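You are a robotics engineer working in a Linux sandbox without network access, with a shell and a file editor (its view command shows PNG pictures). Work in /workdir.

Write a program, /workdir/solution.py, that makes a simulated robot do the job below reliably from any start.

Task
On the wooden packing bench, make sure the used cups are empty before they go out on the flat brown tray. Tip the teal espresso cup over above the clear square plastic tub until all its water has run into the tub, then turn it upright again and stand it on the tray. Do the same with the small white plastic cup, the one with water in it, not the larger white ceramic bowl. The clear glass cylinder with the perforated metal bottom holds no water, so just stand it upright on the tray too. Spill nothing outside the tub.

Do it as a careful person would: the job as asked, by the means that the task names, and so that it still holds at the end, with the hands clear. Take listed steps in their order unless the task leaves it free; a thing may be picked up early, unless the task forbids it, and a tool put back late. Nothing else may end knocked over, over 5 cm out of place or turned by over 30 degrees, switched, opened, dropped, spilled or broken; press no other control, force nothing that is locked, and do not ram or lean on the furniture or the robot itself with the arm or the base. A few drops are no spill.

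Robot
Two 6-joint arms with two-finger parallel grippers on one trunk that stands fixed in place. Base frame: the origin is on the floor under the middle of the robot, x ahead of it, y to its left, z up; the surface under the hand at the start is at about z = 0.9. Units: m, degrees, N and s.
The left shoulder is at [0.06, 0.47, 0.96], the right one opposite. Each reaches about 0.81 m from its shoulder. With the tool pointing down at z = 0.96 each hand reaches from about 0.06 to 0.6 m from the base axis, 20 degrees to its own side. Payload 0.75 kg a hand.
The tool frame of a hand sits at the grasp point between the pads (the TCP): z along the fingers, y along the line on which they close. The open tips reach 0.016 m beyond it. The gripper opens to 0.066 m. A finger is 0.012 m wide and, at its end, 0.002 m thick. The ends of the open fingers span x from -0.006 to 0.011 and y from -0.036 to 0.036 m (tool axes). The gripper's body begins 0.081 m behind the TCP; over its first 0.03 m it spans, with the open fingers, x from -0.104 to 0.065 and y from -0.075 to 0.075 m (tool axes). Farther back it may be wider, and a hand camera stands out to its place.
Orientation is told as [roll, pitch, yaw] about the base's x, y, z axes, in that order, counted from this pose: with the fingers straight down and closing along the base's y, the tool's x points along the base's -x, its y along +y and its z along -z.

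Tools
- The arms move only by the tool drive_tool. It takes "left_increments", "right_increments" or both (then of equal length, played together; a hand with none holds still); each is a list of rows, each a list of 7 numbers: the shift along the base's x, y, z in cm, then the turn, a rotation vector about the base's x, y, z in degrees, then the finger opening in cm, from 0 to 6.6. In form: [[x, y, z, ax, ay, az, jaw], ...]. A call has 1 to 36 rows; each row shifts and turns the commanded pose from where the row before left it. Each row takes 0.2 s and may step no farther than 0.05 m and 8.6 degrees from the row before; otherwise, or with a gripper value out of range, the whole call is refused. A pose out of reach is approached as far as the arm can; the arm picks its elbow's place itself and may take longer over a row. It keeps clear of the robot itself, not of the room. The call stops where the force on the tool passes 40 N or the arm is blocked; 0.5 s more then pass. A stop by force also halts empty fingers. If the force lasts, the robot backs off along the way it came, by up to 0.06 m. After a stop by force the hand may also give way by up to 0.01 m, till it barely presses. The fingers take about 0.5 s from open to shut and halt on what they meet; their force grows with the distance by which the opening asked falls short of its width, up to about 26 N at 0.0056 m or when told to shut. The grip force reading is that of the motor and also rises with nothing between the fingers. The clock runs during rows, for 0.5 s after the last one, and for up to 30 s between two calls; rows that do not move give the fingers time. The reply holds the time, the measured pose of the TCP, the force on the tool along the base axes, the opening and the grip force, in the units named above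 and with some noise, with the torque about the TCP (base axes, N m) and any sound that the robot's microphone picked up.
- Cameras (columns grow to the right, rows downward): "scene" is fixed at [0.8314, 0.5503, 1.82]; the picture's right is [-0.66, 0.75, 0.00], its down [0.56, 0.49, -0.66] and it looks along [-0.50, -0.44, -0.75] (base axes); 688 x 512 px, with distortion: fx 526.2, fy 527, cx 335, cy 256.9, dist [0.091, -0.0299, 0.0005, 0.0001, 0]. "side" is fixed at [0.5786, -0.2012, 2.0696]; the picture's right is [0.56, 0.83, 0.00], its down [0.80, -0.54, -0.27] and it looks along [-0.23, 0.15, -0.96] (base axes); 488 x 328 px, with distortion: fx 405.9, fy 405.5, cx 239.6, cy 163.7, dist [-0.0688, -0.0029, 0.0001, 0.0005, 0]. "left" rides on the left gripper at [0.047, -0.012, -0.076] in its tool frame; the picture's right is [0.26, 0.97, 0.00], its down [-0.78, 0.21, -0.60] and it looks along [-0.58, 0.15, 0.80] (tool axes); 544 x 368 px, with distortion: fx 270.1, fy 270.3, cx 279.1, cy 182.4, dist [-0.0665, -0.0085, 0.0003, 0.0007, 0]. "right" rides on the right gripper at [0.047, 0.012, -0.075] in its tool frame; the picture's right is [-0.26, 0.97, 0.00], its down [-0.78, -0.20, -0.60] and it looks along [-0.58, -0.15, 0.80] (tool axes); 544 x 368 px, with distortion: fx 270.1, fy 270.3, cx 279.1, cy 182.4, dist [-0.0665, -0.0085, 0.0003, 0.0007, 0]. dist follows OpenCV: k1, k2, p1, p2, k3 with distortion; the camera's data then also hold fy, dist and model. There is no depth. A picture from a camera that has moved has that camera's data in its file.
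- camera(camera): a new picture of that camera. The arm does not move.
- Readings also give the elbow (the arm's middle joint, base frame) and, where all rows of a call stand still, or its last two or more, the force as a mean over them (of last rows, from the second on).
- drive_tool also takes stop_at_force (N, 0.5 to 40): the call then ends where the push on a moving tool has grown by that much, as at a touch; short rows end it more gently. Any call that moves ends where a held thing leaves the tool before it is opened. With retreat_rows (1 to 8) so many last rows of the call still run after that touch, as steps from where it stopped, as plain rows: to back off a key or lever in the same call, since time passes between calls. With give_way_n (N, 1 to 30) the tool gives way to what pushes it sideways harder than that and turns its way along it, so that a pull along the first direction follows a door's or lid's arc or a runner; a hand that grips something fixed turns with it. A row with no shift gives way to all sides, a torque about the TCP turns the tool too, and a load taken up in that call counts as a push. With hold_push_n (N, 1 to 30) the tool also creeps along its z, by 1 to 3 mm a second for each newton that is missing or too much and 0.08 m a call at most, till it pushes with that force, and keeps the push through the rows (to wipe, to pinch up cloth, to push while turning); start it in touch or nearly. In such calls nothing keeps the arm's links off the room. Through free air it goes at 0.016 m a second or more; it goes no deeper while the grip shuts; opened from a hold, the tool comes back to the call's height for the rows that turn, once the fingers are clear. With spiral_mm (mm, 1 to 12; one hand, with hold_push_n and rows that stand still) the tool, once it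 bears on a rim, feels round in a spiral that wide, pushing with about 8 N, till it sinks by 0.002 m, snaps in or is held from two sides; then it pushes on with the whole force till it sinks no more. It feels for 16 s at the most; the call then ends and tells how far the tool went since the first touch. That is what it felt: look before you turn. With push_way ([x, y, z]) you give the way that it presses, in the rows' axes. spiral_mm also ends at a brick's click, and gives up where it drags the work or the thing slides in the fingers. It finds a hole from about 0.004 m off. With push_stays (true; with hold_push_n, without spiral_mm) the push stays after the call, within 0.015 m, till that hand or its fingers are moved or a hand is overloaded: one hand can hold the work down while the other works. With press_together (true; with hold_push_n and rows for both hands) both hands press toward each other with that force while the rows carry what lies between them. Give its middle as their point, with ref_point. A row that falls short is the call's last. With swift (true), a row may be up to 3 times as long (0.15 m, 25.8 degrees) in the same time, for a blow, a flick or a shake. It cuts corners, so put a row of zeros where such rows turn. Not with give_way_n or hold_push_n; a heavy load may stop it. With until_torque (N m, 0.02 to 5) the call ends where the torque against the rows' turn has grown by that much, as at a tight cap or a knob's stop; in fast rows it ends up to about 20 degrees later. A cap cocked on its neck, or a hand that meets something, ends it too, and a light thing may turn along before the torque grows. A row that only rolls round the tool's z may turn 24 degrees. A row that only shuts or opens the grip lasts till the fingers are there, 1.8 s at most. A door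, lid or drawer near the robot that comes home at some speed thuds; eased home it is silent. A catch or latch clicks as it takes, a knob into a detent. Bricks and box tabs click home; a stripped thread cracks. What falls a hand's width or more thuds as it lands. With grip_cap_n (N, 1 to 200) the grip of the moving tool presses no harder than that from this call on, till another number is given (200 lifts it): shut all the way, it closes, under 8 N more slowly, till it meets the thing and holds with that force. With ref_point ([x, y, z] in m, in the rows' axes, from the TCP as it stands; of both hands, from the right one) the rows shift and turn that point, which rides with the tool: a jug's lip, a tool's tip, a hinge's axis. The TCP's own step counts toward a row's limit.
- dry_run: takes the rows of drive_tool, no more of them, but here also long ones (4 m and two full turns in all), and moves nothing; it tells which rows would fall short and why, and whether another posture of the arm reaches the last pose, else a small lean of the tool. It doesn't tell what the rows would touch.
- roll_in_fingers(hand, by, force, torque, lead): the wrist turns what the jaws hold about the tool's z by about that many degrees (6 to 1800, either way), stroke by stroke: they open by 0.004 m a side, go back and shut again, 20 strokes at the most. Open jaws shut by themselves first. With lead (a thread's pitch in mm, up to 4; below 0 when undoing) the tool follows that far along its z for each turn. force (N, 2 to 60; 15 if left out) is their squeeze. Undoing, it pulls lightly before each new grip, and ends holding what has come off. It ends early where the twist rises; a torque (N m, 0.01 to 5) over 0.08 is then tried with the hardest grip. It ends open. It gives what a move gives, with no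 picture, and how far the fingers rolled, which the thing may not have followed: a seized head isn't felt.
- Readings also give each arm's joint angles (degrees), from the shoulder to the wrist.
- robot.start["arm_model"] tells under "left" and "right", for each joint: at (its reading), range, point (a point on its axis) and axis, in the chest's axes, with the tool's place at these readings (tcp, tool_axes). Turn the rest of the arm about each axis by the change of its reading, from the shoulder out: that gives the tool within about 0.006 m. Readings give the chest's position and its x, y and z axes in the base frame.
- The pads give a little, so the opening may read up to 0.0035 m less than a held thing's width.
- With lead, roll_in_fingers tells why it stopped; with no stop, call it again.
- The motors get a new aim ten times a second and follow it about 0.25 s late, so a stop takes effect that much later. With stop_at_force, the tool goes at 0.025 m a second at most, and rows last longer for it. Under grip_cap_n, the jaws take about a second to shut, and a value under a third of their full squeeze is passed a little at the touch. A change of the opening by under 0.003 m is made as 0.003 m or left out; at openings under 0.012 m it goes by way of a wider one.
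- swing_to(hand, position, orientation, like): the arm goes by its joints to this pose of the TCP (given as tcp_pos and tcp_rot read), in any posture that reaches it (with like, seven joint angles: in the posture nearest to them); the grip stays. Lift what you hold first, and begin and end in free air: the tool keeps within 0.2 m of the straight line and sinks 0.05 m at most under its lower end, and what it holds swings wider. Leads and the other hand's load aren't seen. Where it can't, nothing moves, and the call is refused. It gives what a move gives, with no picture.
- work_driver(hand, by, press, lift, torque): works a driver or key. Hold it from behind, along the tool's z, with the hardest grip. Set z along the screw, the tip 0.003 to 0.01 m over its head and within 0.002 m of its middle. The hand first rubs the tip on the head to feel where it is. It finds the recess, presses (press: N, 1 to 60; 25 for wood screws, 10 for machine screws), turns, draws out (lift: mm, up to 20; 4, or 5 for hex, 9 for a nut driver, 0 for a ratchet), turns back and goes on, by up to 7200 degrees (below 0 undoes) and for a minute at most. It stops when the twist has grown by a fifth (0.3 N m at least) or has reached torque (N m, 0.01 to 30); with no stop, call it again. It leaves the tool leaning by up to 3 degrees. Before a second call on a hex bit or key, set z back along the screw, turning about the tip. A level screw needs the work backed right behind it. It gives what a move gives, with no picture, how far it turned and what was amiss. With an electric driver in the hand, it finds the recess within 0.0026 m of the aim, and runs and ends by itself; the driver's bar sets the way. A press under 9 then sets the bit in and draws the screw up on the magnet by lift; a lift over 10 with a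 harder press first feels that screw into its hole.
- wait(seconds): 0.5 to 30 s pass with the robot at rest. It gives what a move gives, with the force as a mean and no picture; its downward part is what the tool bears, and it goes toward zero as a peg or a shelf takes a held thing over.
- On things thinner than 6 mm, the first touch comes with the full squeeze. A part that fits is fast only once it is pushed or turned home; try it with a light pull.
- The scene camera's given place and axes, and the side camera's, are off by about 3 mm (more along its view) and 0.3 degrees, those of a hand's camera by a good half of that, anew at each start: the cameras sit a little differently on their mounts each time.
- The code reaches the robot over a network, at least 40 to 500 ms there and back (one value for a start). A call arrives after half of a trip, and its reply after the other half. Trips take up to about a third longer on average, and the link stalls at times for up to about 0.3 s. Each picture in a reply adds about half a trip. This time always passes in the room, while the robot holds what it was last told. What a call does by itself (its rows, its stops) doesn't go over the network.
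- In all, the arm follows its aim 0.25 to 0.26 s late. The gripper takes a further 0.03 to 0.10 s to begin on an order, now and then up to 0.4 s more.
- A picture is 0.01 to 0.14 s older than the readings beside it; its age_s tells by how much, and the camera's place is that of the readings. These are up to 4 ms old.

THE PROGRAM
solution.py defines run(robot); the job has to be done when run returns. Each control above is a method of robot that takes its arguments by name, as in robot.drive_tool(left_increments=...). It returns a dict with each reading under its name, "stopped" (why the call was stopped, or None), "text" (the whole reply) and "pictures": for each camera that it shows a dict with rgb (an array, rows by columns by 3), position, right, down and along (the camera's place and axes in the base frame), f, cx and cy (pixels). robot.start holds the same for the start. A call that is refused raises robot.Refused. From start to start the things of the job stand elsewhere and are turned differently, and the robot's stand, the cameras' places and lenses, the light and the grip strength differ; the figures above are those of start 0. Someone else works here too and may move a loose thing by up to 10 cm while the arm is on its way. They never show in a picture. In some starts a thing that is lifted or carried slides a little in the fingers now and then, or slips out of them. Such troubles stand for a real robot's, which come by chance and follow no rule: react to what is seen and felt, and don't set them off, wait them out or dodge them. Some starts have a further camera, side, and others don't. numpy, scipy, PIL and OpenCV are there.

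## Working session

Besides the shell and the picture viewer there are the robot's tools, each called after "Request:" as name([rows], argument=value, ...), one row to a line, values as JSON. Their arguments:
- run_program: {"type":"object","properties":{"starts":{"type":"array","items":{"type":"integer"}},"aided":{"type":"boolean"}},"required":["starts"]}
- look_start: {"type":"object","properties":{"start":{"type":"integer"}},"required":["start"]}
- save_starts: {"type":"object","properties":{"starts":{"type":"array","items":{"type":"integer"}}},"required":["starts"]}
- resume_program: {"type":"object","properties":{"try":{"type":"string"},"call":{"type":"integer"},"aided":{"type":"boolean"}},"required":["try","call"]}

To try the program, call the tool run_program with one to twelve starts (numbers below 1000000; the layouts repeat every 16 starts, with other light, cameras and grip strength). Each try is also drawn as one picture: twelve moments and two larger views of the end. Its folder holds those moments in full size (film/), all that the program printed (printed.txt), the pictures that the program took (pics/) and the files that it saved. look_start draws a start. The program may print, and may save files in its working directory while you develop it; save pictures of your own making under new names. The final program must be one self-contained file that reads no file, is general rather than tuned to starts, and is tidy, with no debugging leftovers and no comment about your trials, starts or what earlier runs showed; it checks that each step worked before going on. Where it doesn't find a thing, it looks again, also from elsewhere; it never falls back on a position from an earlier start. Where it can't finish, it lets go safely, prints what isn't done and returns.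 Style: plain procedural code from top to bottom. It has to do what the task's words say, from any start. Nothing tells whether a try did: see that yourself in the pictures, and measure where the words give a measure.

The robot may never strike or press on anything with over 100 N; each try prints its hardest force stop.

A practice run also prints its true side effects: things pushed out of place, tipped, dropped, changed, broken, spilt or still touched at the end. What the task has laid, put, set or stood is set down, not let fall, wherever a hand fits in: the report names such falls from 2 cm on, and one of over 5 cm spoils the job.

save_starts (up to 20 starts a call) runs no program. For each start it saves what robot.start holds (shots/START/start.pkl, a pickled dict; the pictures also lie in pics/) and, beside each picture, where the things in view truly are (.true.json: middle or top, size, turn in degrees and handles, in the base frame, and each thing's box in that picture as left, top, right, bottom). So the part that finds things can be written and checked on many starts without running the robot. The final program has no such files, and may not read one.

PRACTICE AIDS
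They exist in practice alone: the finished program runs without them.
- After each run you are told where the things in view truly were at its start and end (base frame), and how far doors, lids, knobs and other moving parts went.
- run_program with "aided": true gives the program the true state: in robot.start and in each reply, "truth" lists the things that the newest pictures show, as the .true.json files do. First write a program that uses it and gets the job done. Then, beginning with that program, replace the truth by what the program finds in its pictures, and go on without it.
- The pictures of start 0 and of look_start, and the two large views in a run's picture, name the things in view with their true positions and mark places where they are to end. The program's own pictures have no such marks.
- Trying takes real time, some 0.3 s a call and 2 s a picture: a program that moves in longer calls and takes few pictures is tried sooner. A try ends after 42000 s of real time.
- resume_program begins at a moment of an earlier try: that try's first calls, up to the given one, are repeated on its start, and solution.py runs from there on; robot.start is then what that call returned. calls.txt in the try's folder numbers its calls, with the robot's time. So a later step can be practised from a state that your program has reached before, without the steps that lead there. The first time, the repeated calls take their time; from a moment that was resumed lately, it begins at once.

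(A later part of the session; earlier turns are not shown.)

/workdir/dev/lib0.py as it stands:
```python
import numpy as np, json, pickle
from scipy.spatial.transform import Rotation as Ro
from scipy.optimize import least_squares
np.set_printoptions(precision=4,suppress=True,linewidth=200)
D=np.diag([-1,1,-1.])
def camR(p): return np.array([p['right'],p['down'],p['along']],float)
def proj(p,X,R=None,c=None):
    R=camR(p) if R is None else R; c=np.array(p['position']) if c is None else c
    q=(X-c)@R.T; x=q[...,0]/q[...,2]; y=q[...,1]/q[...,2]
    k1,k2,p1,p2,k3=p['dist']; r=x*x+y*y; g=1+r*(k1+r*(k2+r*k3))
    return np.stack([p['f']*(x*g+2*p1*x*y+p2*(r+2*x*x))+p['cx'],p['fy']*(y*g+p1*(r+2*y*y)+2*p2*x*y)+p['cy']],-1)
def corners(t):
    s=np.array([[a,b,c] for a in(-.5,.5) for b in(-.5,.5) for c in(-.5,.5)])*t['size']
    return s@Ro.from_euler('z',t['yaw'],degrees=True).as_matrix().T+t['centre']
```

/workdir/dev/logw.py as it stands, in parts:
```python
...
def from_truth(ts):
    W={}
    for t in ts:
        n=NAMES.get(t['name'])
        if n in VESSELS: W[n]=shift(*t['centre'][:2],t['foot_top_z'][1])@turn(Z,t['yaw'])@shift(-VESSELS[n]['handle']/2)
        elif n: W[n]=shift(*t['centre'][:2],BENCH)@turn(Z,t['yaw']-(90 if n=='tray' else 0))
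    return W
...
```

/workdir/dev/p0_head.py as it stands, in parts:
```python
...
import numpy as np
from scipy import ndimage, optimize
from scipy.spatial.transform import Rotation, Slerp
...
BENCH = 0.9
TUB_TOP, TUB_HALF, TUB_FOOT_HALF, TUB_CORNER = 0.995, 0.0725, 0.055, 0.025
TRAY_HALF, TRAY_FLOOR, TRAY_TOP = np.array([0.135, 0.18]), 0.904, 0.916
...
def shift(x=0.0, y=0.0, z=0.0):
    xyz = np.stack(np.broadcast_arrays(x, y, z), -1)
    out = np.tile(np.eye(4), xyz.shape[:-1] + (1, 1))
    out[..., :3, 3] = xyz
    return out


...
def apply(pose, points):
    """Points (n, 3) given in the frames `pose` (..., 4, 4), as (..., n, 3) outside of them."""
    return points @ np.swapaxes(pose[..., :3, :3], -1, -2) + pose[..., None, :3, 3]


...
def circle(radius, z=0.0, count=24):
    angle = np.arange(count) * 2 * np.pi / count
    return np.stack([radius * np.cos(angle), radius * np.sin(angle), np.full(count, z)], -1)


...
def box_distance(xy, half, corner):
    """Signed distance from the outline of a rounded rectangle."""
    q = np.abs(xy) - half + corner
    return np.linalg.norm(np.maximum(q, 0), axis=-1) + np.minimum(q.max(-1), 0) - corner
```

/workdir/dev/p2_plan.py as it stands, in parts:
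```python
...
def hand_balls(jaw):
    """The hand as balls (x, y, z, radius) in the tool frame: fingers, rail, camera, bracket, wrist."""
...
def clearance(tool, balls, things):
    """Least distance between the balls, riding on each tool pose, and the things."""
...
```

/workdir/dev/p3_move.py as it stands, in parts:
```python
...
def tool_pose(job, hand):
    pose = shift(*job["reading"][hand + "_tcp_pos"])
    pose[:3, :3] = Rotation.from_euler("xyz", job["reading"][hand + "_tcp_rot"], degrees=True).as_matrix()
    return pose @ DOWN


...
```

Request:
resume_program(try="009_start10", call=16, aided=true)

```text
start 10: the program ran to its end; ended at 43 s after 30 calls; force stops 0; side effects: rinse tub is still touched; picture: runs/010_start10/film.png
truly, at the start (base frame, m): espresso cup middle [0.346, -0.501, 0.928], turned -84.0 degrees; food tub middle [0.4, -0.289, 0.947], turned 164.0 degrees; serving tray middle [0.407, 0.003, 0.908], turned -88.0 degrees; powder measure middle [0.47, -0.53, 0.923], turned -53.0 degrees; grounds cylinder middle [0.472, 0.263, 0.942], turned -68.0 degrees; decaf stamp middle [0.6, -0.5, 0.935], turned -90.0 degrees; passed stamp middle [0.6, -0.575, 0.935], turned -90.0 degrees; cupping bowl middle [0.63, 0.51, 0.931], turned -90.0 degrees; bench brush middle [0.6, 0.32, 0.907], turned -82.0 degrees; cupping bowl middle [0.63, 0.615, 0.931], turned -90.0 degrees; index card middle [0.63, -0.34, 0.901], turned -87.0 degrees
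truly, at the end (base frame, m): espresso cup middle [0.346, -0.501, 0.928], turned -84.0 degrees; food tub middle [0.436, -0.359, 0.951], turned 162.0 degrees; serving tray middle [0.407, 0.003, 0.908], turned -88.0 degrees; powder measure middle [0.47, -0.53, 0.923], turned -53.0 degrees; grounds cylinder middle [0.472, 0.263, 0.942], turned -68.0 degrees; index card middle [0.63, -0.34, 0.901], turned -87.0 degrees; dosing cup middle [0.66, -0.1, 0.933], turned -90.0 degrees; decaf stamp middle [0.6, -0.5, 0.935], turned -90.0 degrees; caddy tin middle [0.74, -0.22, 0.96], turned -90.0 degrees; index card middle [0.74, -0.34, 0.901], turned -84.0 degrees; passed stamp middle [0.6, -0.575, 0.935], turned -90.0 degrees; cupping bowl middle [0.63, 0.51, 0.931], turned -90.0 degrees; bench brush middle [0.6, 0.32, 0.907], turned -82.0 degrees; cupping bowl middle [0.63, 0.615, 0.931], turned -90.0 degrees; roasted bean jar middle [0.76, 0.0, 0.95], turned -90.0 degrees
23.9 [0.4189, -0.2771, 1.0794] [9.8, -30.2, 92.4] [-1.9, -0.7, 3.8] ([0.4, -0.289, 0.947], 164.0, 0)
25.3 [0.4194, -0.277, 1.0722] [9.6, -30.3, 92.5] [4.2, 0.2, 7.5] ([0.4, -0.289, 0.947], 164.0, 0)
26.6 [0.4196, -0.2765, 1.0591] [9.5, -30.4, 92.6] [2.0, -0.7, 8.4] ([0.402, -0.292, 0.948], 164.0, 0)
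28.0 [0.4197, -0.2765, 1.0462] [9.6, -30.3, 92.5] [2.7, -0.2, 7.1] ([0.431, -0.357, 0.947], 163.0, 0)
29.3 [0.4199, -0.2762, 1.0316] [9.6, -30.3, 92.6] [2.0, -0.4, 7.0] ([0.431, -0.357, 0.947], 163.0, 0)
30.6 [0.4203, -0.2769, 1.0204] [8.9, -29.2, 92.7] [3.1, -0.9, 7.0] ([0.431, -0.357, 0.947], 163.0, 0)
31.9 [0.4216, -0.271, 1.017] [6.5, -27.7, 93.4] [15.9, 5.3, 16.2] ([0.432, -0.354, 0.951], 163.0, 4)
33.3 [0.4203, -0.2695, 1.0163] [3.5, -23.9, 93.2] [12.4, 6.8, 17.6] ([0.432, -0.354, 0.951], 163.0, 4)
34.6 [0.4191, -0.2687, 1.0147] [0.7, -18.6, 92.8] [10.3, 6.1, 15.6] ([0.432, -0.354, 0.951], 163.0, 4)
35.8 [0.4179, -0.2672, 1.0135] [-2.4, -13.8, 92.3] [9.9, 7.7, 17.3] ([0.433, -0.355, 0.951], 163.0, 4)
37.1 [0.418, -0.2674, 1.0114] [-5.7, -8.3, 92.0] [10.9, 8.1, 16.7] ([0.434, -0.356, 0.951], 162.0, 4)
38.4 [0.4181, -0.2688, 1.0099] [-8.2, -3.1, 92.4] [8.1, 5.6, 13.3] ([0.435, -0.359, 0.951], 162.0, 4)
39.7 [0.417, -0.267, 1.0076] [-11.3, 2.2, 93.7] [9.6, 7.4, 12.5] ([0.436, -0.358, 0.952], 162.0, 4)
41.1 [0.4159, -0.267, 1.0065] [-13.0, 5.6, 95.0] [7.7, 6.0, 9.9] ([0.436, -0.358, 0.952], 162.0, 4)
42.4 [0.4157, -0.2674, 1.0064] [-13.8, 7.4, 95.6] [7.0, 4.5, 7.7] ([0.436, -0.359, 0.951], 162.0, 3)
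```

```bash
cd /workdir && cat dev/p0_head.py dev/p2_plan.py dev/p3_move.py dev/logw.py > dev/lib1.py && cd dev && python3 - <<'E'
import pickle,numpy as np,builtins
from lib1 import *
print=builtins.print
for s in (16,11):
    R=pickle.load(open(f'../runs/009_start{s}/moves.pkl','rb'))
    i=[i for i,r in enumerate(R) if r['tag']=='above'][0]
    W=from_truth(pickle.load(open(f'../runs/009_start{s}/snap_025_scene_above.pkl','rb'))['seen'].values())
    P=tool_pose({'reading':R[i-1]['r']},'right'); print(W['tub'][:3,3],P[:3,3],R[i-1]['r']['right_tcp_rot'],R[i-1]['r']['right_joint angles'])
    for row in R[i]['k']['right_increments']:
        P[:3,3]+=np.array(row[:3])/100; P[:3,:3]=Rotation.from_rotvec(row[3:6],degrees=True).as_matrix()@P[:3,:3]
        print(P[:3,3],round(float(clearance(P,hand_balls(.066),{'tub':W['tub']})),3),(P@shift(z=-.2))[:3,3])
E
```

```text
[ 0.463 -0.11   0.9  ] [0.4359 0.0277 0.9761] [8.9, -29.8, 25.1] [55.0, 35.8, 0.0, 58.3, -7.7, 55.8, 30.1]
[0.435  0.0246 0.9882] 0.006 [ 0.3596 -0.0446  1.16  ]
[0.4322 0.0142 1.0107] 0.015 [ 0.3577 -0.0532  1.1837]
[ 0.4262 -0.0073  1.0366] 0.023 [ 0.354  -0.0713  1.2118]
[ 0.4176 -0.0383  1.0504] 0.044 [ 0.3489 -0.0972  1.2287]
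[ 0.4076 -0.0745  1.0544] 0.049 [ 0.3433 -0.1276  1.2362]
[ 0.3973 -0.1117  1.0571] 0.048 [ 0.3378 -0.1589  1.2421]
[ 0.387  -0.1489  1.0599] 0.046 [ 0.3326 -0.1904  1.2479]
[ 0.3767 -0.186   1.0641] 0.06 [ 0.3277 -0.2218  1.2547]
[ 0.3666 -0.2227  1.0704] 0.073 [ 0.3232 -0.2531  1.2632]
[ 0.3566 -0.2587  1.0808] 0.098 [ 0.319  -0.2839  1.2756]
[ 0.3468 -0.2941  1.0935] 0.13 [ 0.3151 -0.3144  1.2899]
[ 0.337  -0.3295  1.1064] 0.165 [ 0.3114 -0.345   1.3041]
[ 0.3272 -0.3648  1.1193] 0.201 [ 0.3079 -0.3758  1.3181]
[ 0.3174 -0.4002  1.1322] 0.238 [ 0.3046 -0.4068  1.3317]
[ 0.3076 -0.4356  1.1451] 0.275 [ 0.3015 -0.438   1.345 ]
[ 0.3011 -0.4591  1.1537] 0.3 [ 0.2994 -0.4589  1.3537]
[ 0.2978 -0.4709  1.158 ] 0.313 [ 0.2984 -0.4694  1.358 ]
[ 0.448 -0.104  0.9  ] [0.4299 0.0254 0.9761] [8.7, -29.8, 10.2] [58.1, 37.0, 0.0, 56.1, -17.5, 60.8, 50.5]
[0.4281 0.0237 0.9885] 0.003 [ 0.337  -0.0233  1.1603]
[0.4215 0.0175 1.0121] 0.013 [ 0.3316 -0.0287  1.1847]
[0.4057 0.0025 1.0381] 0.025 [ 0.3187 -0.0417  1.2127]
[ 0.3826 -0.0202  1.0524] 0.04 [ 0.3    -0.0615  1.2298]
[ 0.3558 -0.0482  1.0556] 0.042 [ 0.2786 -0.086   1.2362]
[ 0.3303 -0.0779  1.0563] 0.054 [ 0.259  -0.1121  1.24  ]
[ 0.3072 -0.1095  1.0564] 0.074 [ 0.2422 -0.14    1.243 ]
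[ 0.2878 -0.1432  1.0581] 0.096 [ 0.2292 -0.1699  1.2474]
[ 0.2728 -0.1783  1.0637] 0.119 [ 0.2211 -0.2014  1.2555]
[ 0.2632 -0.2145  1.0736] 0.136 [ 0.2182 -0.234   1.2675]
[ 0.2586 -0.2512  1.086 ] 0.154 [ 0.2205 -0.2672  1.2817]
[ 0.2586 -0.2881  1.0987] 0.175 [ 0.2272 -0.3009  1.2958]
[ 0.2624 -0.3251  1.1109] 0.198 [ 0.2377 -0.3347  1.3092]
[ 0.2691 -0.3617  1.1229] 0.223 [ 0.251  -0.3684  1.3219]
[ 0.278  -0.3981  1.1345] 0.25 [ 0.2663 -0.402   1.3341]
[ 0.2882 -0.4342  1.1459] 0.278 [ 0.2829 -0.4355  1.3458]
[ 0.2954 -0.4582  1.1534] 0.298 [ 0.2943 -0.4577  1.3534]
[ 0.2991 -0.4702  1.1572] 0.309 [ 0.3001 -0.4689  1.3572]
```

```bash
cd /workdir && ls shots/1 shots/1/pics && python3 - <<'E'
import pickle,cv2,numpy as np
rows=[]
for s in (1,5,11,14):
    d=pickle.load(open(f'shots/{s}/start.pkl','rb'))['pictures']
    r=[]
    for c in ('scene','side','right','left'):
        im=d[c]['rgb'][...,::-1]
        if c in('left','right'): im=im[::-1,::-1]
        r.append(cv2.resize(np.ascontiguousarray(im),(int(im.shape[1]*340/im.shape[0]),340),interpolation=cv2.INTER_AREA))
    rows.append(np.hstack(r))
W=max(r.shape[1] for r in rows)
cv2.imwrite('dev/m1.png',np.vstack([np.pad(r,((0,0),(0,W-r.shape[1]),(0,0))) for r in rows]))
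E
```

```text
shots/1:
pics
start.pkl

shots/1/pics:
000_left.json
000_left.png
000_left.true.json
000_right.json
000_right.png
000_right.true.json
000_scene.json
000_scene.png
000_scene.true.json
000_side.json
000_side.png
000_side.true.json
```

View /workdir/dev/m1.png

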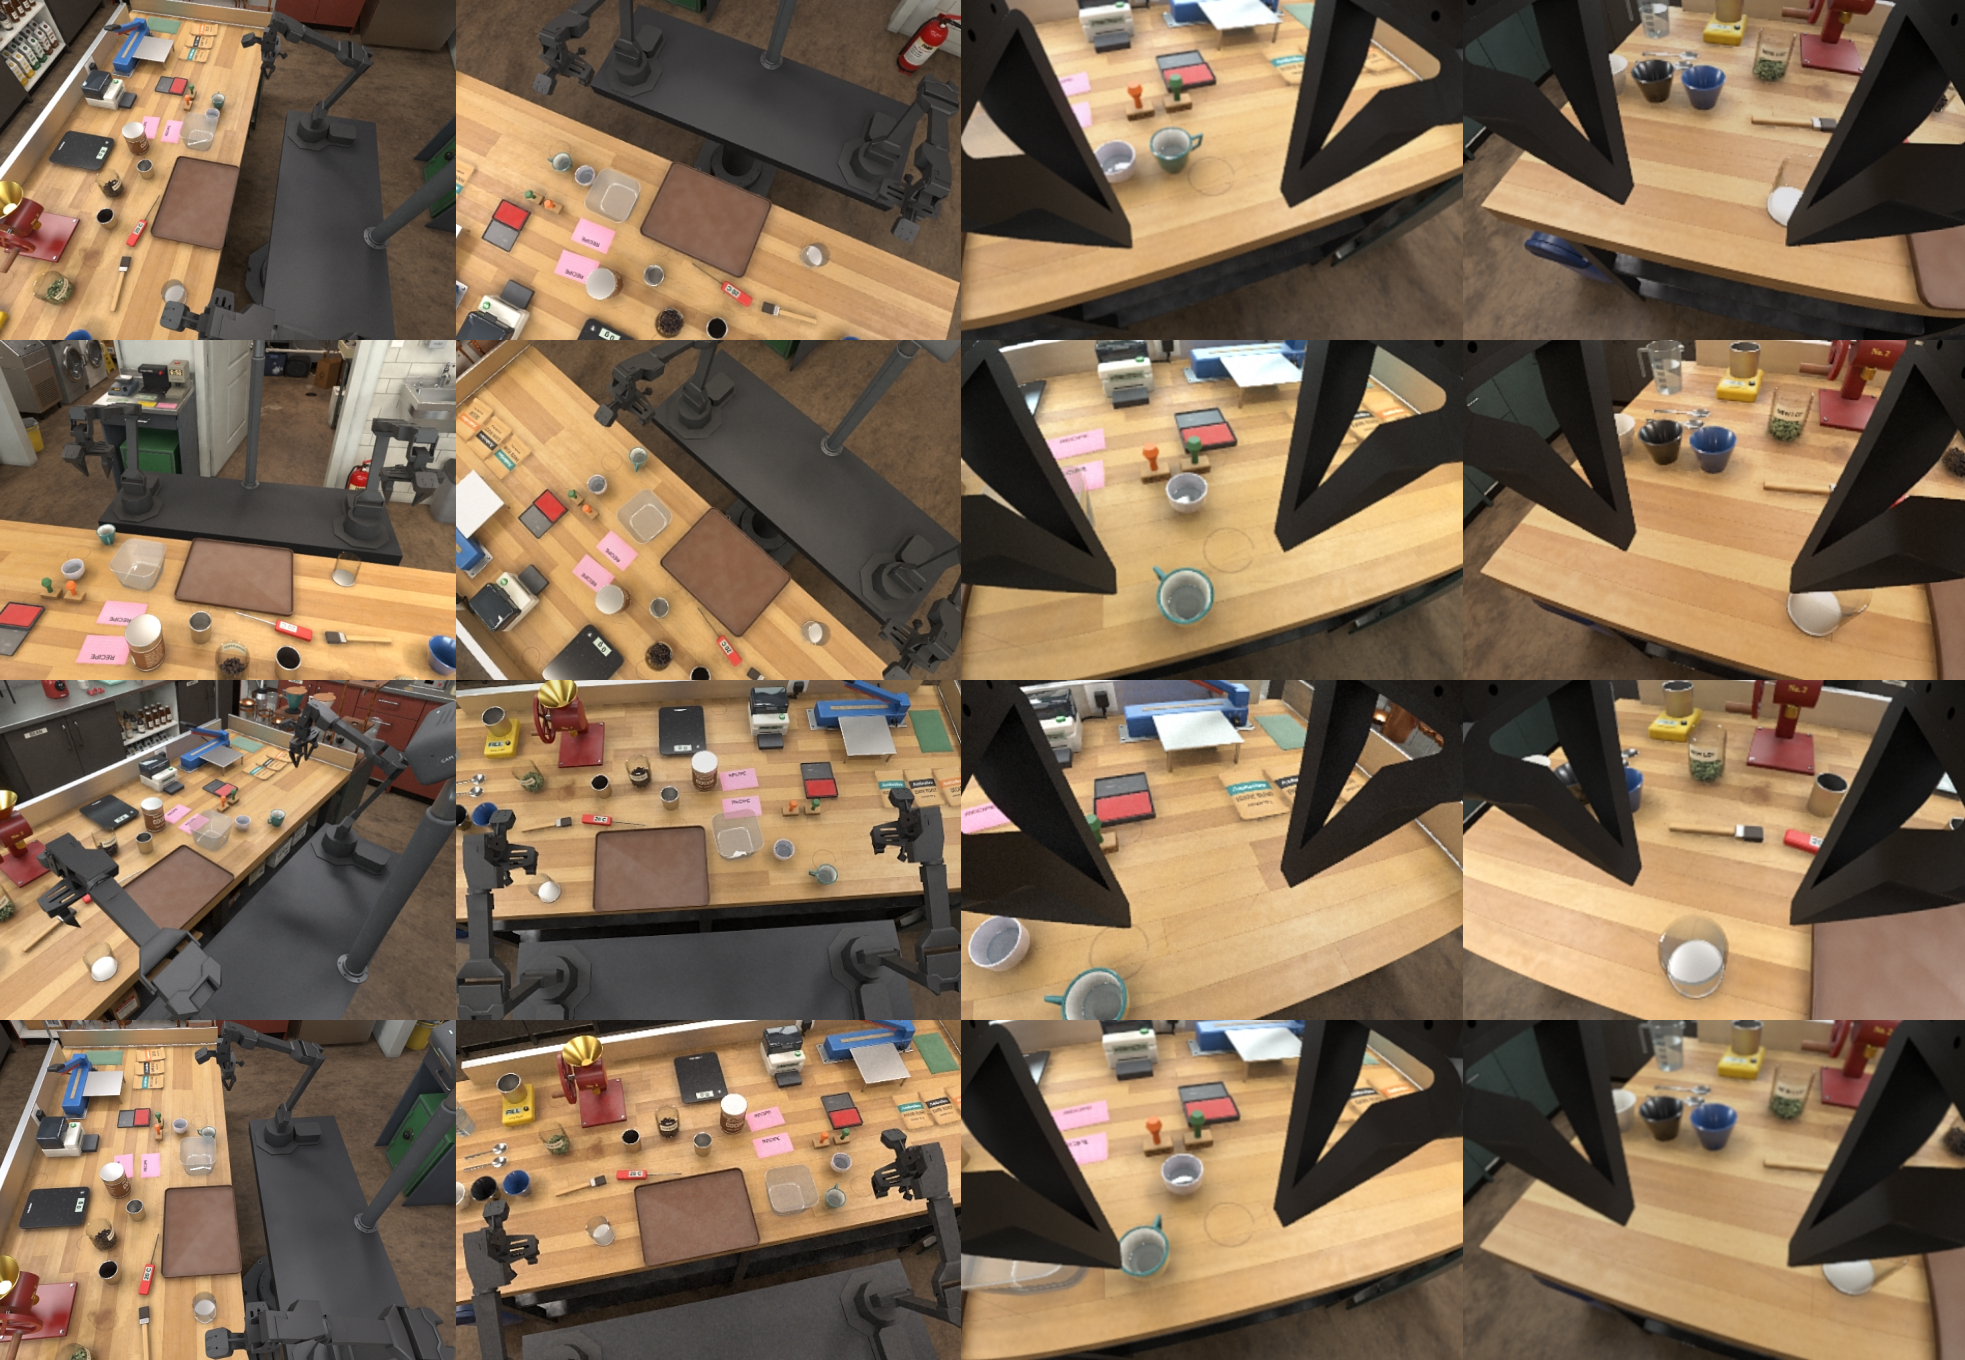

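```bash
cd /workdir/dev && cat > data.py <<'E'
import pickle,glob,json,re,os,numpy as np,builtins
from lib1 import from_truth
def shots():
    for s in sorted(int(x) for x in os.listdir('/workdir/shots')):
        d=pickle.load(open(f'/workdir/shots/{s}/start.pkl','rb'))
        ts={}
        for c in d['pictures']:
            j=json.load(open(f'/workdir/shots/{s}/pics/000_{c}.true.json'))
            for t in (j if isinstance(j,list) else j['things']): ts[t['name']]=t
        yield s,d,from_truth(ts.values())
def snaps(pat,runs='00[89]_*'):
    for f in sorted(glob.glob(f'/workdir/runs/{runs}/snap_*.pkl')):
        if re.search(pat,os.path.basename(f)):
            d=pickle.load(open(f,'rb')); d['f']=f[14:]; d['W']=from_truth(d['seen'].values()); yield d
E
cat > t9.py <<'E'
from data import *
from lib1 import apply,circle,shift
from lib0 import proj
import cv2
def samp(p,X):
    uv=proj(p,X).round().astype(int); h,w=p['rgb'].shape[:2]
    ok=(uv[:,0]>=0)&(uv[:,0]<w)&(uv[:,1]>=0)&(uv[:,1]<h)
    c=p['rgb'][uv[ok,1],uv[ok,0]].astype(float)+8
    return np.column_stack([np.log(c[:,2]/c[:,0]),np.log(c[:,1]/c[:,0]),np.log(c[:,0]),np.log(c.max(1))])
R={}
disc=lambda r,z=0:np.vstack([circle(r*k,z) for k in(.3,.6,1)])
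for s,d,W in shots():
  for c in('scene','side'):
    p=d['pictures'][c]; g=np.stack(np.meshgrid(np.arange(.4,.7,.01),np.arange(-.7,.7,.01),[.9]),-1).reshape(-1,3)
    a=samp(p,g); w=np.median(a,0); R.setdefault(c+' wood abs',[]).append(w)
    R.setdefault('wood',[]).extend(a-w)
    for k,(n,X) in dict(whi=('white cup',disc(.024)),espin=('espresso cup',disc(.02)),esprim=('espresso cup',circle(.029)),glass=('glass',disc(.025,-.082)),tub=('tub',disc(.06,.095)),tray=('tray',disc(.11,.004))).items():
        if n in W:
            a=samp(p,apply(W[n],X))-w
            if len(a): R.setdefault(k,[]).append(np.median(a,0))
    if 'espresso cup' in W:
        a=samp(p,apply(W['espresso cup'],np.vstack([circle(.026,z) for z in(-.005,-.015,-.025,-.035)])))-w
        R.setdefault('espwall top20',[]).append(a[a[:,1].argsort()[-20]])
for k,v in R.items(): print(k,len(v),*[np.percentile(np.array(v)[:,i],[0,10,50,90,100]).round(2) for i in range(4)])
E
python3 t9.py
```

```text
scene wood abs 36 [-0.8  -0.65 -0.53 -0.47 -0.42] [-0.31 -0.24 -0.22 -0.18 -0.16] [5.3  5.34 5.41 5.51 5.56] [5.3  5.34 5.41 5.51 5.56]
wood 272193 [-1.88 -0.12  0.    0.3   1.97] [-1.06 -0.07  0.    0.1   1.  ] [-3.24 -0.41  0.    0.1   0.27] [-3.24 -0.41  0.    0.1   0.27]
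whi 72 [0.39 0.48 0.53 0.58 0.64] [0.05 0.18 0.2  0.22 0.23] [-0.59 -0.5  -0.45 -0.24 -0.07] [-0.59 -0.5  -0.43 -0.24 -0.07]
espin 72 [0.32 0.4  0.45 0.49 0.55] [0.06 0.18 0.2  0.22 0.23] [-0.66 -0.59 -0.47 -0.15  0.17] [-0.66 -0.58 -0.45 -0.15  0.17]
esprim 72 [0.27 0.36 0.45 0.57 0.66] [0.06 0.18 0.23 0.28 0.37] [-0.63 -0.42 -0.31 -0.17 -0.05] [-0.56 -0.39 -0.26 -0.14 -0.05]
glass 72 [0.33 0.38 0.44 0.5  0.61] [0.06 0.15 0.18 0.21 0.24] [-0.36 -0.19  0.03  0.17  0.21] [-0.36 -0.19  0.03  0.17  0.21]
tub 72 [0.18 0.24 0.3  0.35 0.45] [-0.01  0.09  0.11  0.13  0.18] [-0.15 -0.11 -0.07 -0.02  0.07] [-0.15 -0.11 -0.07 -0.02  0.07]
tray 72 [-0.05  0.01  0.06  0.17  0.47] [-0.19 -0.08 -0.05 -0.01  0.17] [-0.67 -0.4  -0.35 -0.28 -0.24] [-0.67 -0.4  -0.35 -0.28 -0.24]
espwall top20 72 [0.24 0.41 0.51 0.66 0.81] [0.08 0.22 0.28 0.44 0.55] [-1.06 -0.94 -0.56 -0.33 -0.13] [-0.95 -0.77 -0.51 -0.26 -0.11]
side wood abs 36 [-0.64 -0.61 -0.54 -0.49 -0.37] [-0.26 -0.25 -0.22 -0.17 -0.1 ] [5.26 5.31 5.41 5.53 5.57] [5.26 5.31 5.41 5.53 5.57]
```

Request:
save_starts(starts=[36,37,38,39,40,41,42,43,44,45,46,47,48,49,50,51,52,53,54,55])

```text
shots/36: start.pkl, pics/000_scene.true.json, pics/000_right.true.json, pics/000_left.true.json, pics/000_side.true.json
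shots/37: start.pkl, pics/000_scene.true.json, pics/000_right.true.json, pics/000_left.true.json, pics/000_side.true.json
shots/38: start.pkl, pics/000_scene.true.json, pics/000_right.true.json, pics/000_left.true.json, pics/000_side.true.json
shots/39: start.pkl, pics/000_scene.true.json, pics/000_right.true.json, pics/000_left.true.json, pics/000_side.true.json
shots/40: start.pkl, pics/000_scene.true.json, pics/000_right.true.json, pics/000_left.true.json, pics/000_side.true.json
shots/41: start.pkl, pics/000_scene.true.json, pics/000_right.true.json, pics/000_left.true.json, pics/000_side.true.json
shots/42: start.pkl, pics/000_scene.true.json, pics/000_right.true.json, pics/000_left.true.json, pics/000_side.true.json
shots/43: start.pkl, pics/000_scene.true.json, pics/000_right.true.json, pics/000_left.true.json, pics/000_side.true.json
shots/44: start.pkl, pics/000_scene.true.json, pics/000_right.true.json, pics/000_left.true.json, pics/000_side.true.json
shots/45: start.pkl, pics/000_scene.true.json, pics/000_right.true.json, pics/000_left.true.json, pics/000_side.true.json
shots/46: start.pkl, pics/000_scene.true.json, pics/000_right.true.json, pics/000_left.true.json, pics/000_side.true.json
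shots/47: start.pkl, pics/000_scene.true.json, pics/000_right.true.json, pics/000_left.true.json, pics/000_side.true.json
shots/48: start.pkl, pics/000_scene.true.json, pics/000_right.true.json, pics/000_left.true.json, pics/000_side.true.json
shots/49: start.pkl, pics/000_scene.true.json, pics/000_right.true.json, pics/000_left.true.json, pics/000_side.true.json
shots/50: start.pkl, pics/000_scene.true.json, pics/000_right.true.json, pics/000_left.true.json, pics/000_side.true.json
shots/51: start.pkl, pics/000_scene.true.json, pics/000_right.true.json, pics/000_left.true.json, pics/000_side.true.json
shots/52: start.pkl, pics/000_scene.true.json, pics/000_right.true.json, pics/000_left.true.json, pics/000_side.true.json
shots/53: start.pkl, pics/000_scene.true.json, pics/000_right.true.json, pics/000_left.true.json, pics/000_side.true.json
shots/54: start.pkl, pics/000_scene.true.json, pics/000_right.true.json, pics/000_left.true.json, pics/000_side.true.json
shots/55: start.pkl, pics/000_scene.true.json, pics/000_right.true.json, pics/000_left.true.json, pics/000_side.true.json
```

```bash
cd /workdir/dev && cat > t10.py <<'E'
from data import *
from lib1 import apply,circle,shift
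from lib0 import proj
import cv2,sys
S=[int(a) for a in sys.argv[1:]]
rows=[]
for s,d,W in shots():
  if s not in S: continue
  for c in('scene',):
    p=d['pictures'][c]
    g=np.stack(np.meshgrid(np.arange(.7,.2,-.002),np.arange(.6,-.62,-.002),[.94],indexing='ij'),-1)[:,:,0]
    uv=proj(p,g).astype('f4'); o=cv2.remap(p['rgb'],uv[...,0],uv[...,1],cv2.INTER_LINEAR)
    l=np.log(o.astype('f4')+8); u=l[...,2]-l[...,0]; v=l[...,1]-l[...,0]; L=l[...,0]
    u-=np.median(u[:150]); v-=np.median(v[:150]); L=L-np.median(L[:150])
    G=lambda a:np.repeat((np.clip(a,0,1)*255).astype('u1')[...,None],3,2)
    rows.append(np.hstack([o[...,::-1],G(u/.7+.15),G(cv2.GaussianBlur(v-.4*u,(0,0),1)/.3+.5)]))
cv2.imwrite('m1.png',np.vstack(rows))
E
python3 t10.py 1 4 11 14 30
```

```text
(no output)
```

View /workdir/dev/m1.png

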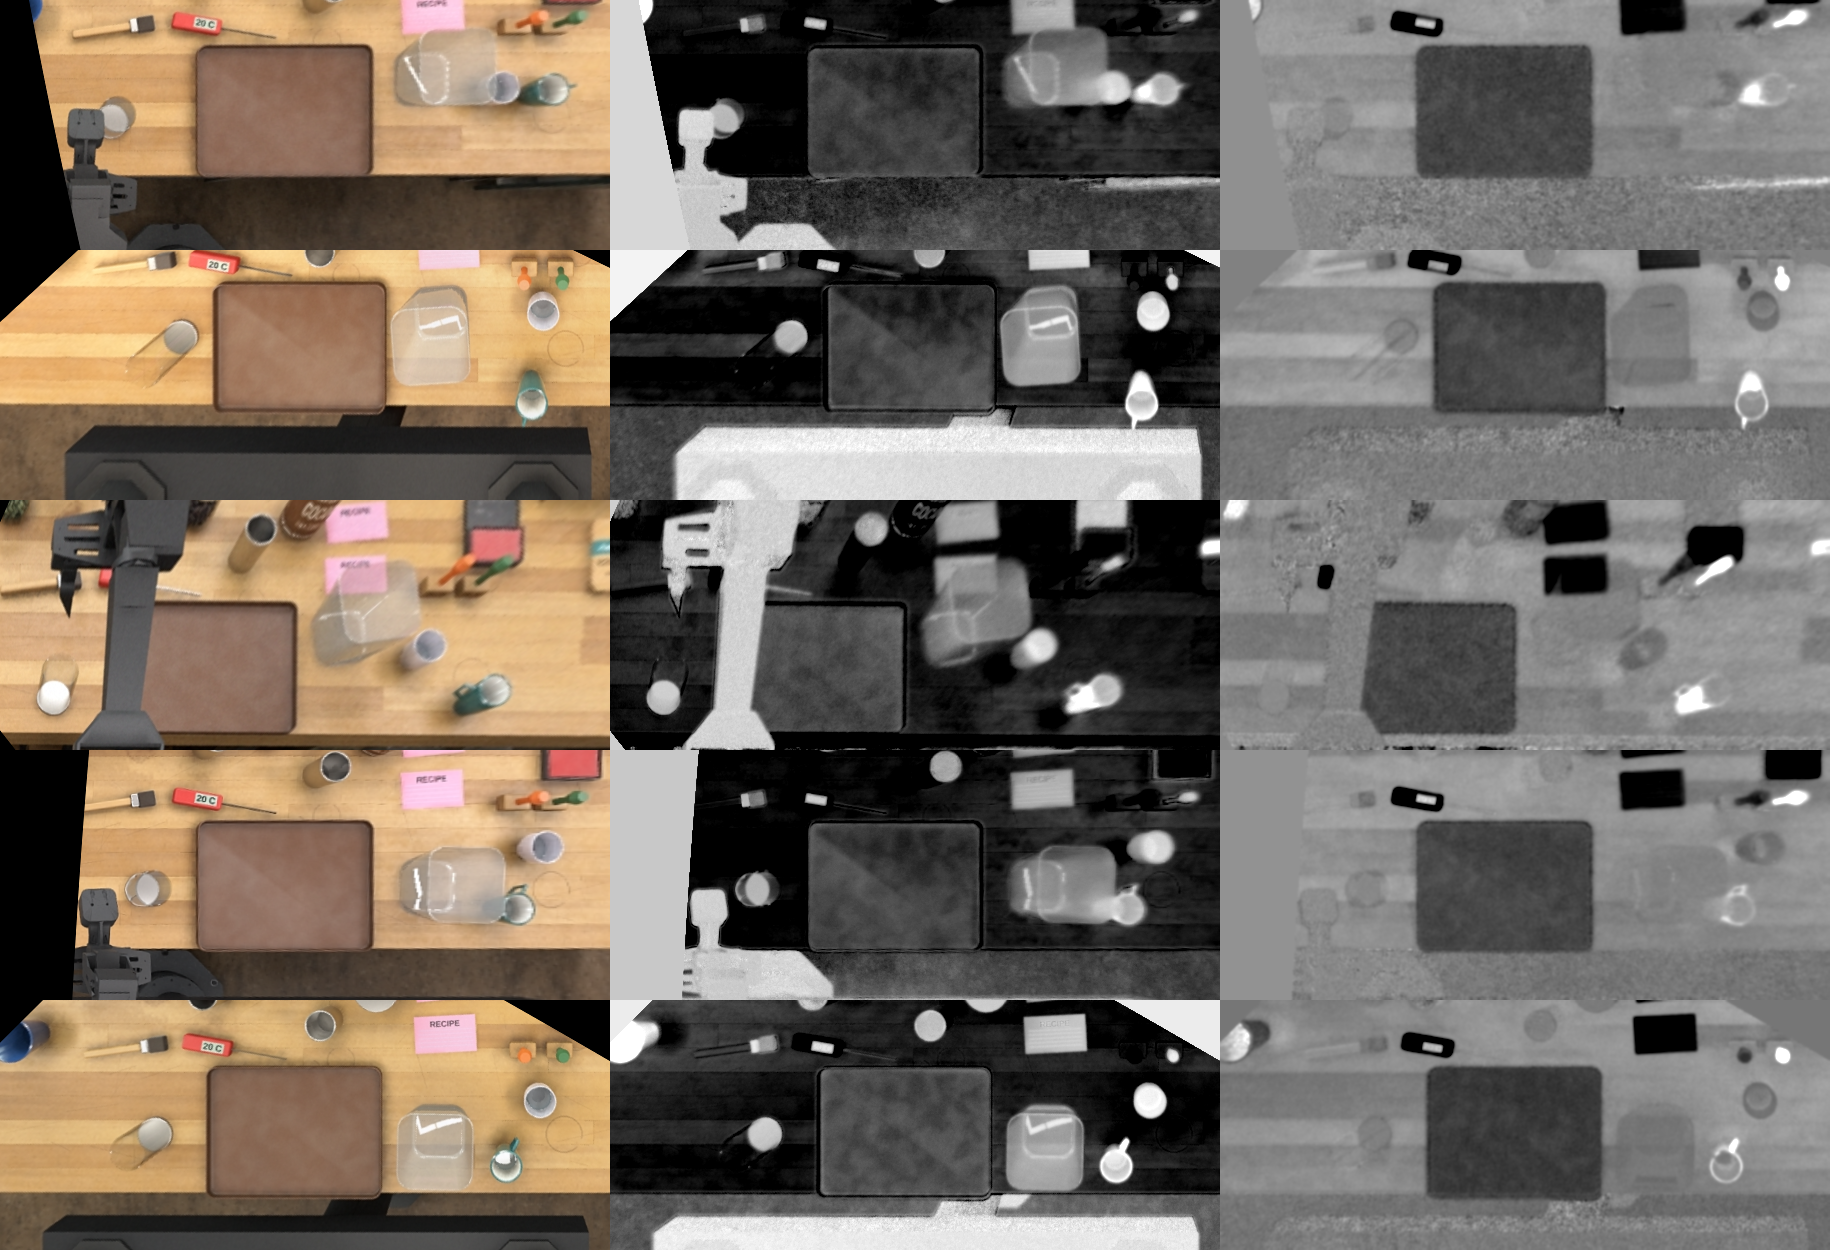

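```bash
cd /workdir/dev && sed -i 's/from scipy import ndimage, optimize/from scipy import fft, ndimage/' p0_head.py && cat > p1_see.py <<'E'
# ---------------------------------------------------------------- seeing

def project(view, points):
    """Pixels of points in the base frame; far off the picture for those outside the lens's field."""
    ray = (points - view["position"]) @ np.array([view["right"], view["down"], view["along"]]).T
    x, y = np.moveaxis(ray[..., :2] / np.maximum(ray[..., 2:], 1e-3), -1, 0)
    k1, k2, p1, p2, _ = view["dist"]
    r2 = np.minimum(x * x + y * y, 2.5)
    gain = 1 + r2 * (k1 + r2 * k2)
    column = view["f"] * (x * gain + 2 * p1 * x * y + p2 * (r2 + 2 * x * x)) + view["cx"]
    row = view["fy"] * (y * gain + 2 * p2 * x * y + p1 * (r2 + 2 * y * y)) + view["cy"]
    return np.clip(column, -9, 9999).astype(np.float32), np.clip(row, -9, 9999).astype(np.float32)


def ramp(values, low, high):
    return np.clip((values - low) / (high - low), 0, 1)


def tones(rgb):
    """Per pixel: blue over red, green over red, and brightness, all as logarithms."""
    red, green, blue = np.moveaxis(np.log(rgb.astype(np.float32) + 8), -1, 0)
    return np.stack([blue - red, green - red, np.maximum(red, green)], -1)


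def wood_tone(picture):
    """The tones of the bare bench, which tell this camera's colour cast."""
    points = np.stack(np.meshgrid(np.arange(0.3, 0.8, 0.01), np.arange(-0.7, 0.7, 0.01), [BENCH]), -1)[:, :, 0]
    samples = tones(cv2.remap(picture["rgb"], *project(picture, points), cv2.INTER_NEAREST)).reshape(-1, 3)
    return np.median(samples[samples[:, 2] > np.percentile(samples[:, 2], 95) - 0.3], 0)


def colours(view, points, cell):
    """How pale, teal and bright the picture is at these points, compared with the wood."""
    blur = 0.4 * cell * view["f"] / np.linalg.norm(points.mean((0, 1)) - view["position"])
    rgb = cv2.remap(cv2.GaussianBlur(view["rgb"], (0, 0), blur), *project(view, points), cv2.INTER_LINEAR)
    pale, green, bright = np.moveaxis(tones(rgb) - view["wood"].astype(np.float32), -1, 0)
    return pale, green - 0.4 * pale, bright


def layers(view, grid, z):
    """Colour and edge maps of the level plane at height z; zero where a dark arm or nothing is seen."""
    pale, teal, bright = colours(view, np.dstack([grid, np.full(grid.shape[:2], z)]), CELL)
    lit = ramp(bright + 2 * np.maximum(teal - 0.1, 0), -1.05, -0.75)
    clear = cv2.erode(lit, np.ones((5, 5)))
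    slopes = np.array([np.gradient(cv2.GaussianBlur(tone, (0, 0), 0.8)) for tone in (pale, teal, 0.5 * bright)])
    slope = slopes[:, 0] + 1j * slopes[:, 1]
    power = cv2.GaussianBlur((np.abs(slope) ** 2).sum(0), (0, 0), 1)
    line = ndimage.gaussian_filter((slope**2).sum(0), 0.7) / (power + 0.012**2)
    return {
        "line": line * clear,
        "edge": -slope[0] / (np.abs(slope[0]) + 0.02) * clear,
        "teal": lit * ramp(teal, 0.02, 0.14),
        "white": lit * (2 * np.minimum(ramp(pale, 0.2, 0.4), ramp(np.abs(teal), 0.2, 0.1)) - 1),
        "misty": lit * (2 * ramp(pale, 0.08, 0.2) - 1),
        "brown": lit * (2 * ramp(teal + 0.2 * bright, -0.05, -0.11) - 1),
    }


def stencil(layer, offsets, yaws, half, corner):
    """Weights that sum a layer over a rounded rectangle (its outline or its inside), at each yaw."""
    turned = offsets * np.exp(-1j * np.radians(yaws))[:, None, None]
    distance = box_distance(np.stack([turned.real, turned.imag], -1), half, corner)
    outline = np.exp(-(distance / 0.0025) ** 2)
    weights = outline if layer in ("line", "edge") else ramp(distance, 0, -0.004)
    weights = weights / weights.sum((1, 2), keepdims=True)
    if layer in ("line", "edge"):
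        across, along = np.gradient(distance / CELL, axis=(1, 2))
        weights = weights * (across + 1j * along) ** (2 if layer == "line" else 1)
    return weights.astype(np.complex64)


def match(name, views, grid, floor):
    """How well the thing fits each view, at each yaw and each point of the grid."""
    yaws = YAWS.get(name, np.zeros(1))
    rows, columns = (fft.fftfreq(size, 1 / size) * CELL for size in grid.shape[:2])
    offsets = rows[:, None] + 1j * columns
    total = 0
    for height, half, corner, weights in LOOKS[name]:
        maps = [layers(view, grid, floor + height) for view in views]
        for layer, weight in weights.items():
            seen = fft.fft2(np.array([found[layer] for found in maps], np.complex64))
            total = total + weight * seen[:, None] * fft.fft2(stencil(layer, offsets, yaws, half, corner)).conj()
    return fft.ifft2(total).real


E
cat > looks.py <<'E'
CELL = 0.0025
YAWS = {"tub": np.arange(-45, 45, 7.5), "tray": np.arange(-90, 90, 5.0)}
LOOKS = {
    "espresso cup": [(0.056, 0.0295, 0.0295, dict(line=1, edge=1, white=1, teal=1)), (0.004, 0.022, 0.022, dict(line=1, edge=1, teal=1, misty=1))],
    "white cup": [(0.045, 0.032, 0.032, dict(line=1, edge=1, white=1, teal=1)), (0.004, 0.024, 0.024, dict(line=1, edge=1, white=1, teal=1))],
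    "glass": [(0.085, 0.035, 0.035, dict(line=1, misty=1)), (0.004, 0.033, 0.033, dict(line=1, edge=1, white=1, teal=1))],
    "tub": [(0.095, TUB_HALF, TUB_CORNER, dict(line=1, edge=1, misty=1)), (0.003, TUB_FOOT_HALF, TUB_CORNER, dict(line=1, edge=1, misty=1))],
    "tray": [(0.014, TRAY_HALF, 0.02, dict(line=1, brown=1))],
}
E
cat > mk.sh <<'E'
cd /workdir/dev; cat p0_head.py looks.py p1_see.py p2_plan.py p3_move.py logw.py > lib1.py; echo "print=_bi.print" >> lib1.py
E
sh mk.sh; cat > t11.py <<'E'
# mean appearance of each thing in its own frame, per plane, to measure its outline
from data import *
from lib1 import *
acc={}
for s,d,W in shots():
  for c in('scene','side'):
    v=dict(d['pictures'][c]); v['wood']=wood_tone(v)
    for n,z,h in(('tub',.995,.1),('tub',.903,.1),('tray',.914,.2),('espresso cup',.956,.065),('white cup',.945,.05),('white cup',.903,.05),('glass',.903,.05),('glass',.985,.05)):
      if n not in W: continue
      a=np.linspace(-h,h,201); g=np.stack(np.meshgrid(a,a,[0],indexing='ij'),-1)[:,:,0]; P=apply(W[n],g); P[...,2]=z
      pale,teal,br=colours(v,P,.001)
      gx,gy=np.gradient(pale); bx,by=np.gradient(br)
      acc.setdefault((n,z,h),[]).append([pale,teal,br,np.hypot(gx,gy)+.5*np.hypot(bx,by)])
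cols=[]
for k,v in acc.items():
    m=np.median(v,0); col=np.vstack([(a-a.min())/np.ptp(a) for a in m]); cols.append(col)
    a=np.linspace(-k[2],k[2],201); e=m[3]
    px=e[:,95:106].mean(1); py=e[95:106].mean(0)
    print(k,'x',a[px[:70].argmax()].round(4),a[131+px[131:].argmax()].round(4),'y',a[py[:70].argmax()].round(4),a[131+py[131:].argmax()].round(4))
cv2.imwrite('m1.png',(np.hstack(cols)*255).astype('u1'))
E
python3 t11.py
```

```text
('tub', 0.995, 0.1) x -0.073 0.075 y -0.074 0.074
('tub', 0.903, 0.1) x -0.053 0.055 y -0.054 0.053
('tray', 0.914, 0.2) x -0.136 0.134 y -0.18 0.176
('espresso cup', 0.956, 0.065) x -0.0319 0.0383 y -0.0332 0.0318
('white cup', 0.945, 0.05) x -0.0335 0.0295 y -0.0325 0.033
('white cup', 0.903, 0.05) x -0.029 0.022 y -0.026 0.021
('glass', 0.903, 0.05) x -0.0335 0.0365 y -0.034 0.034
('glass', 0.985, 0.05) x -0.0325 0.033 y -0.0345 0.032
```

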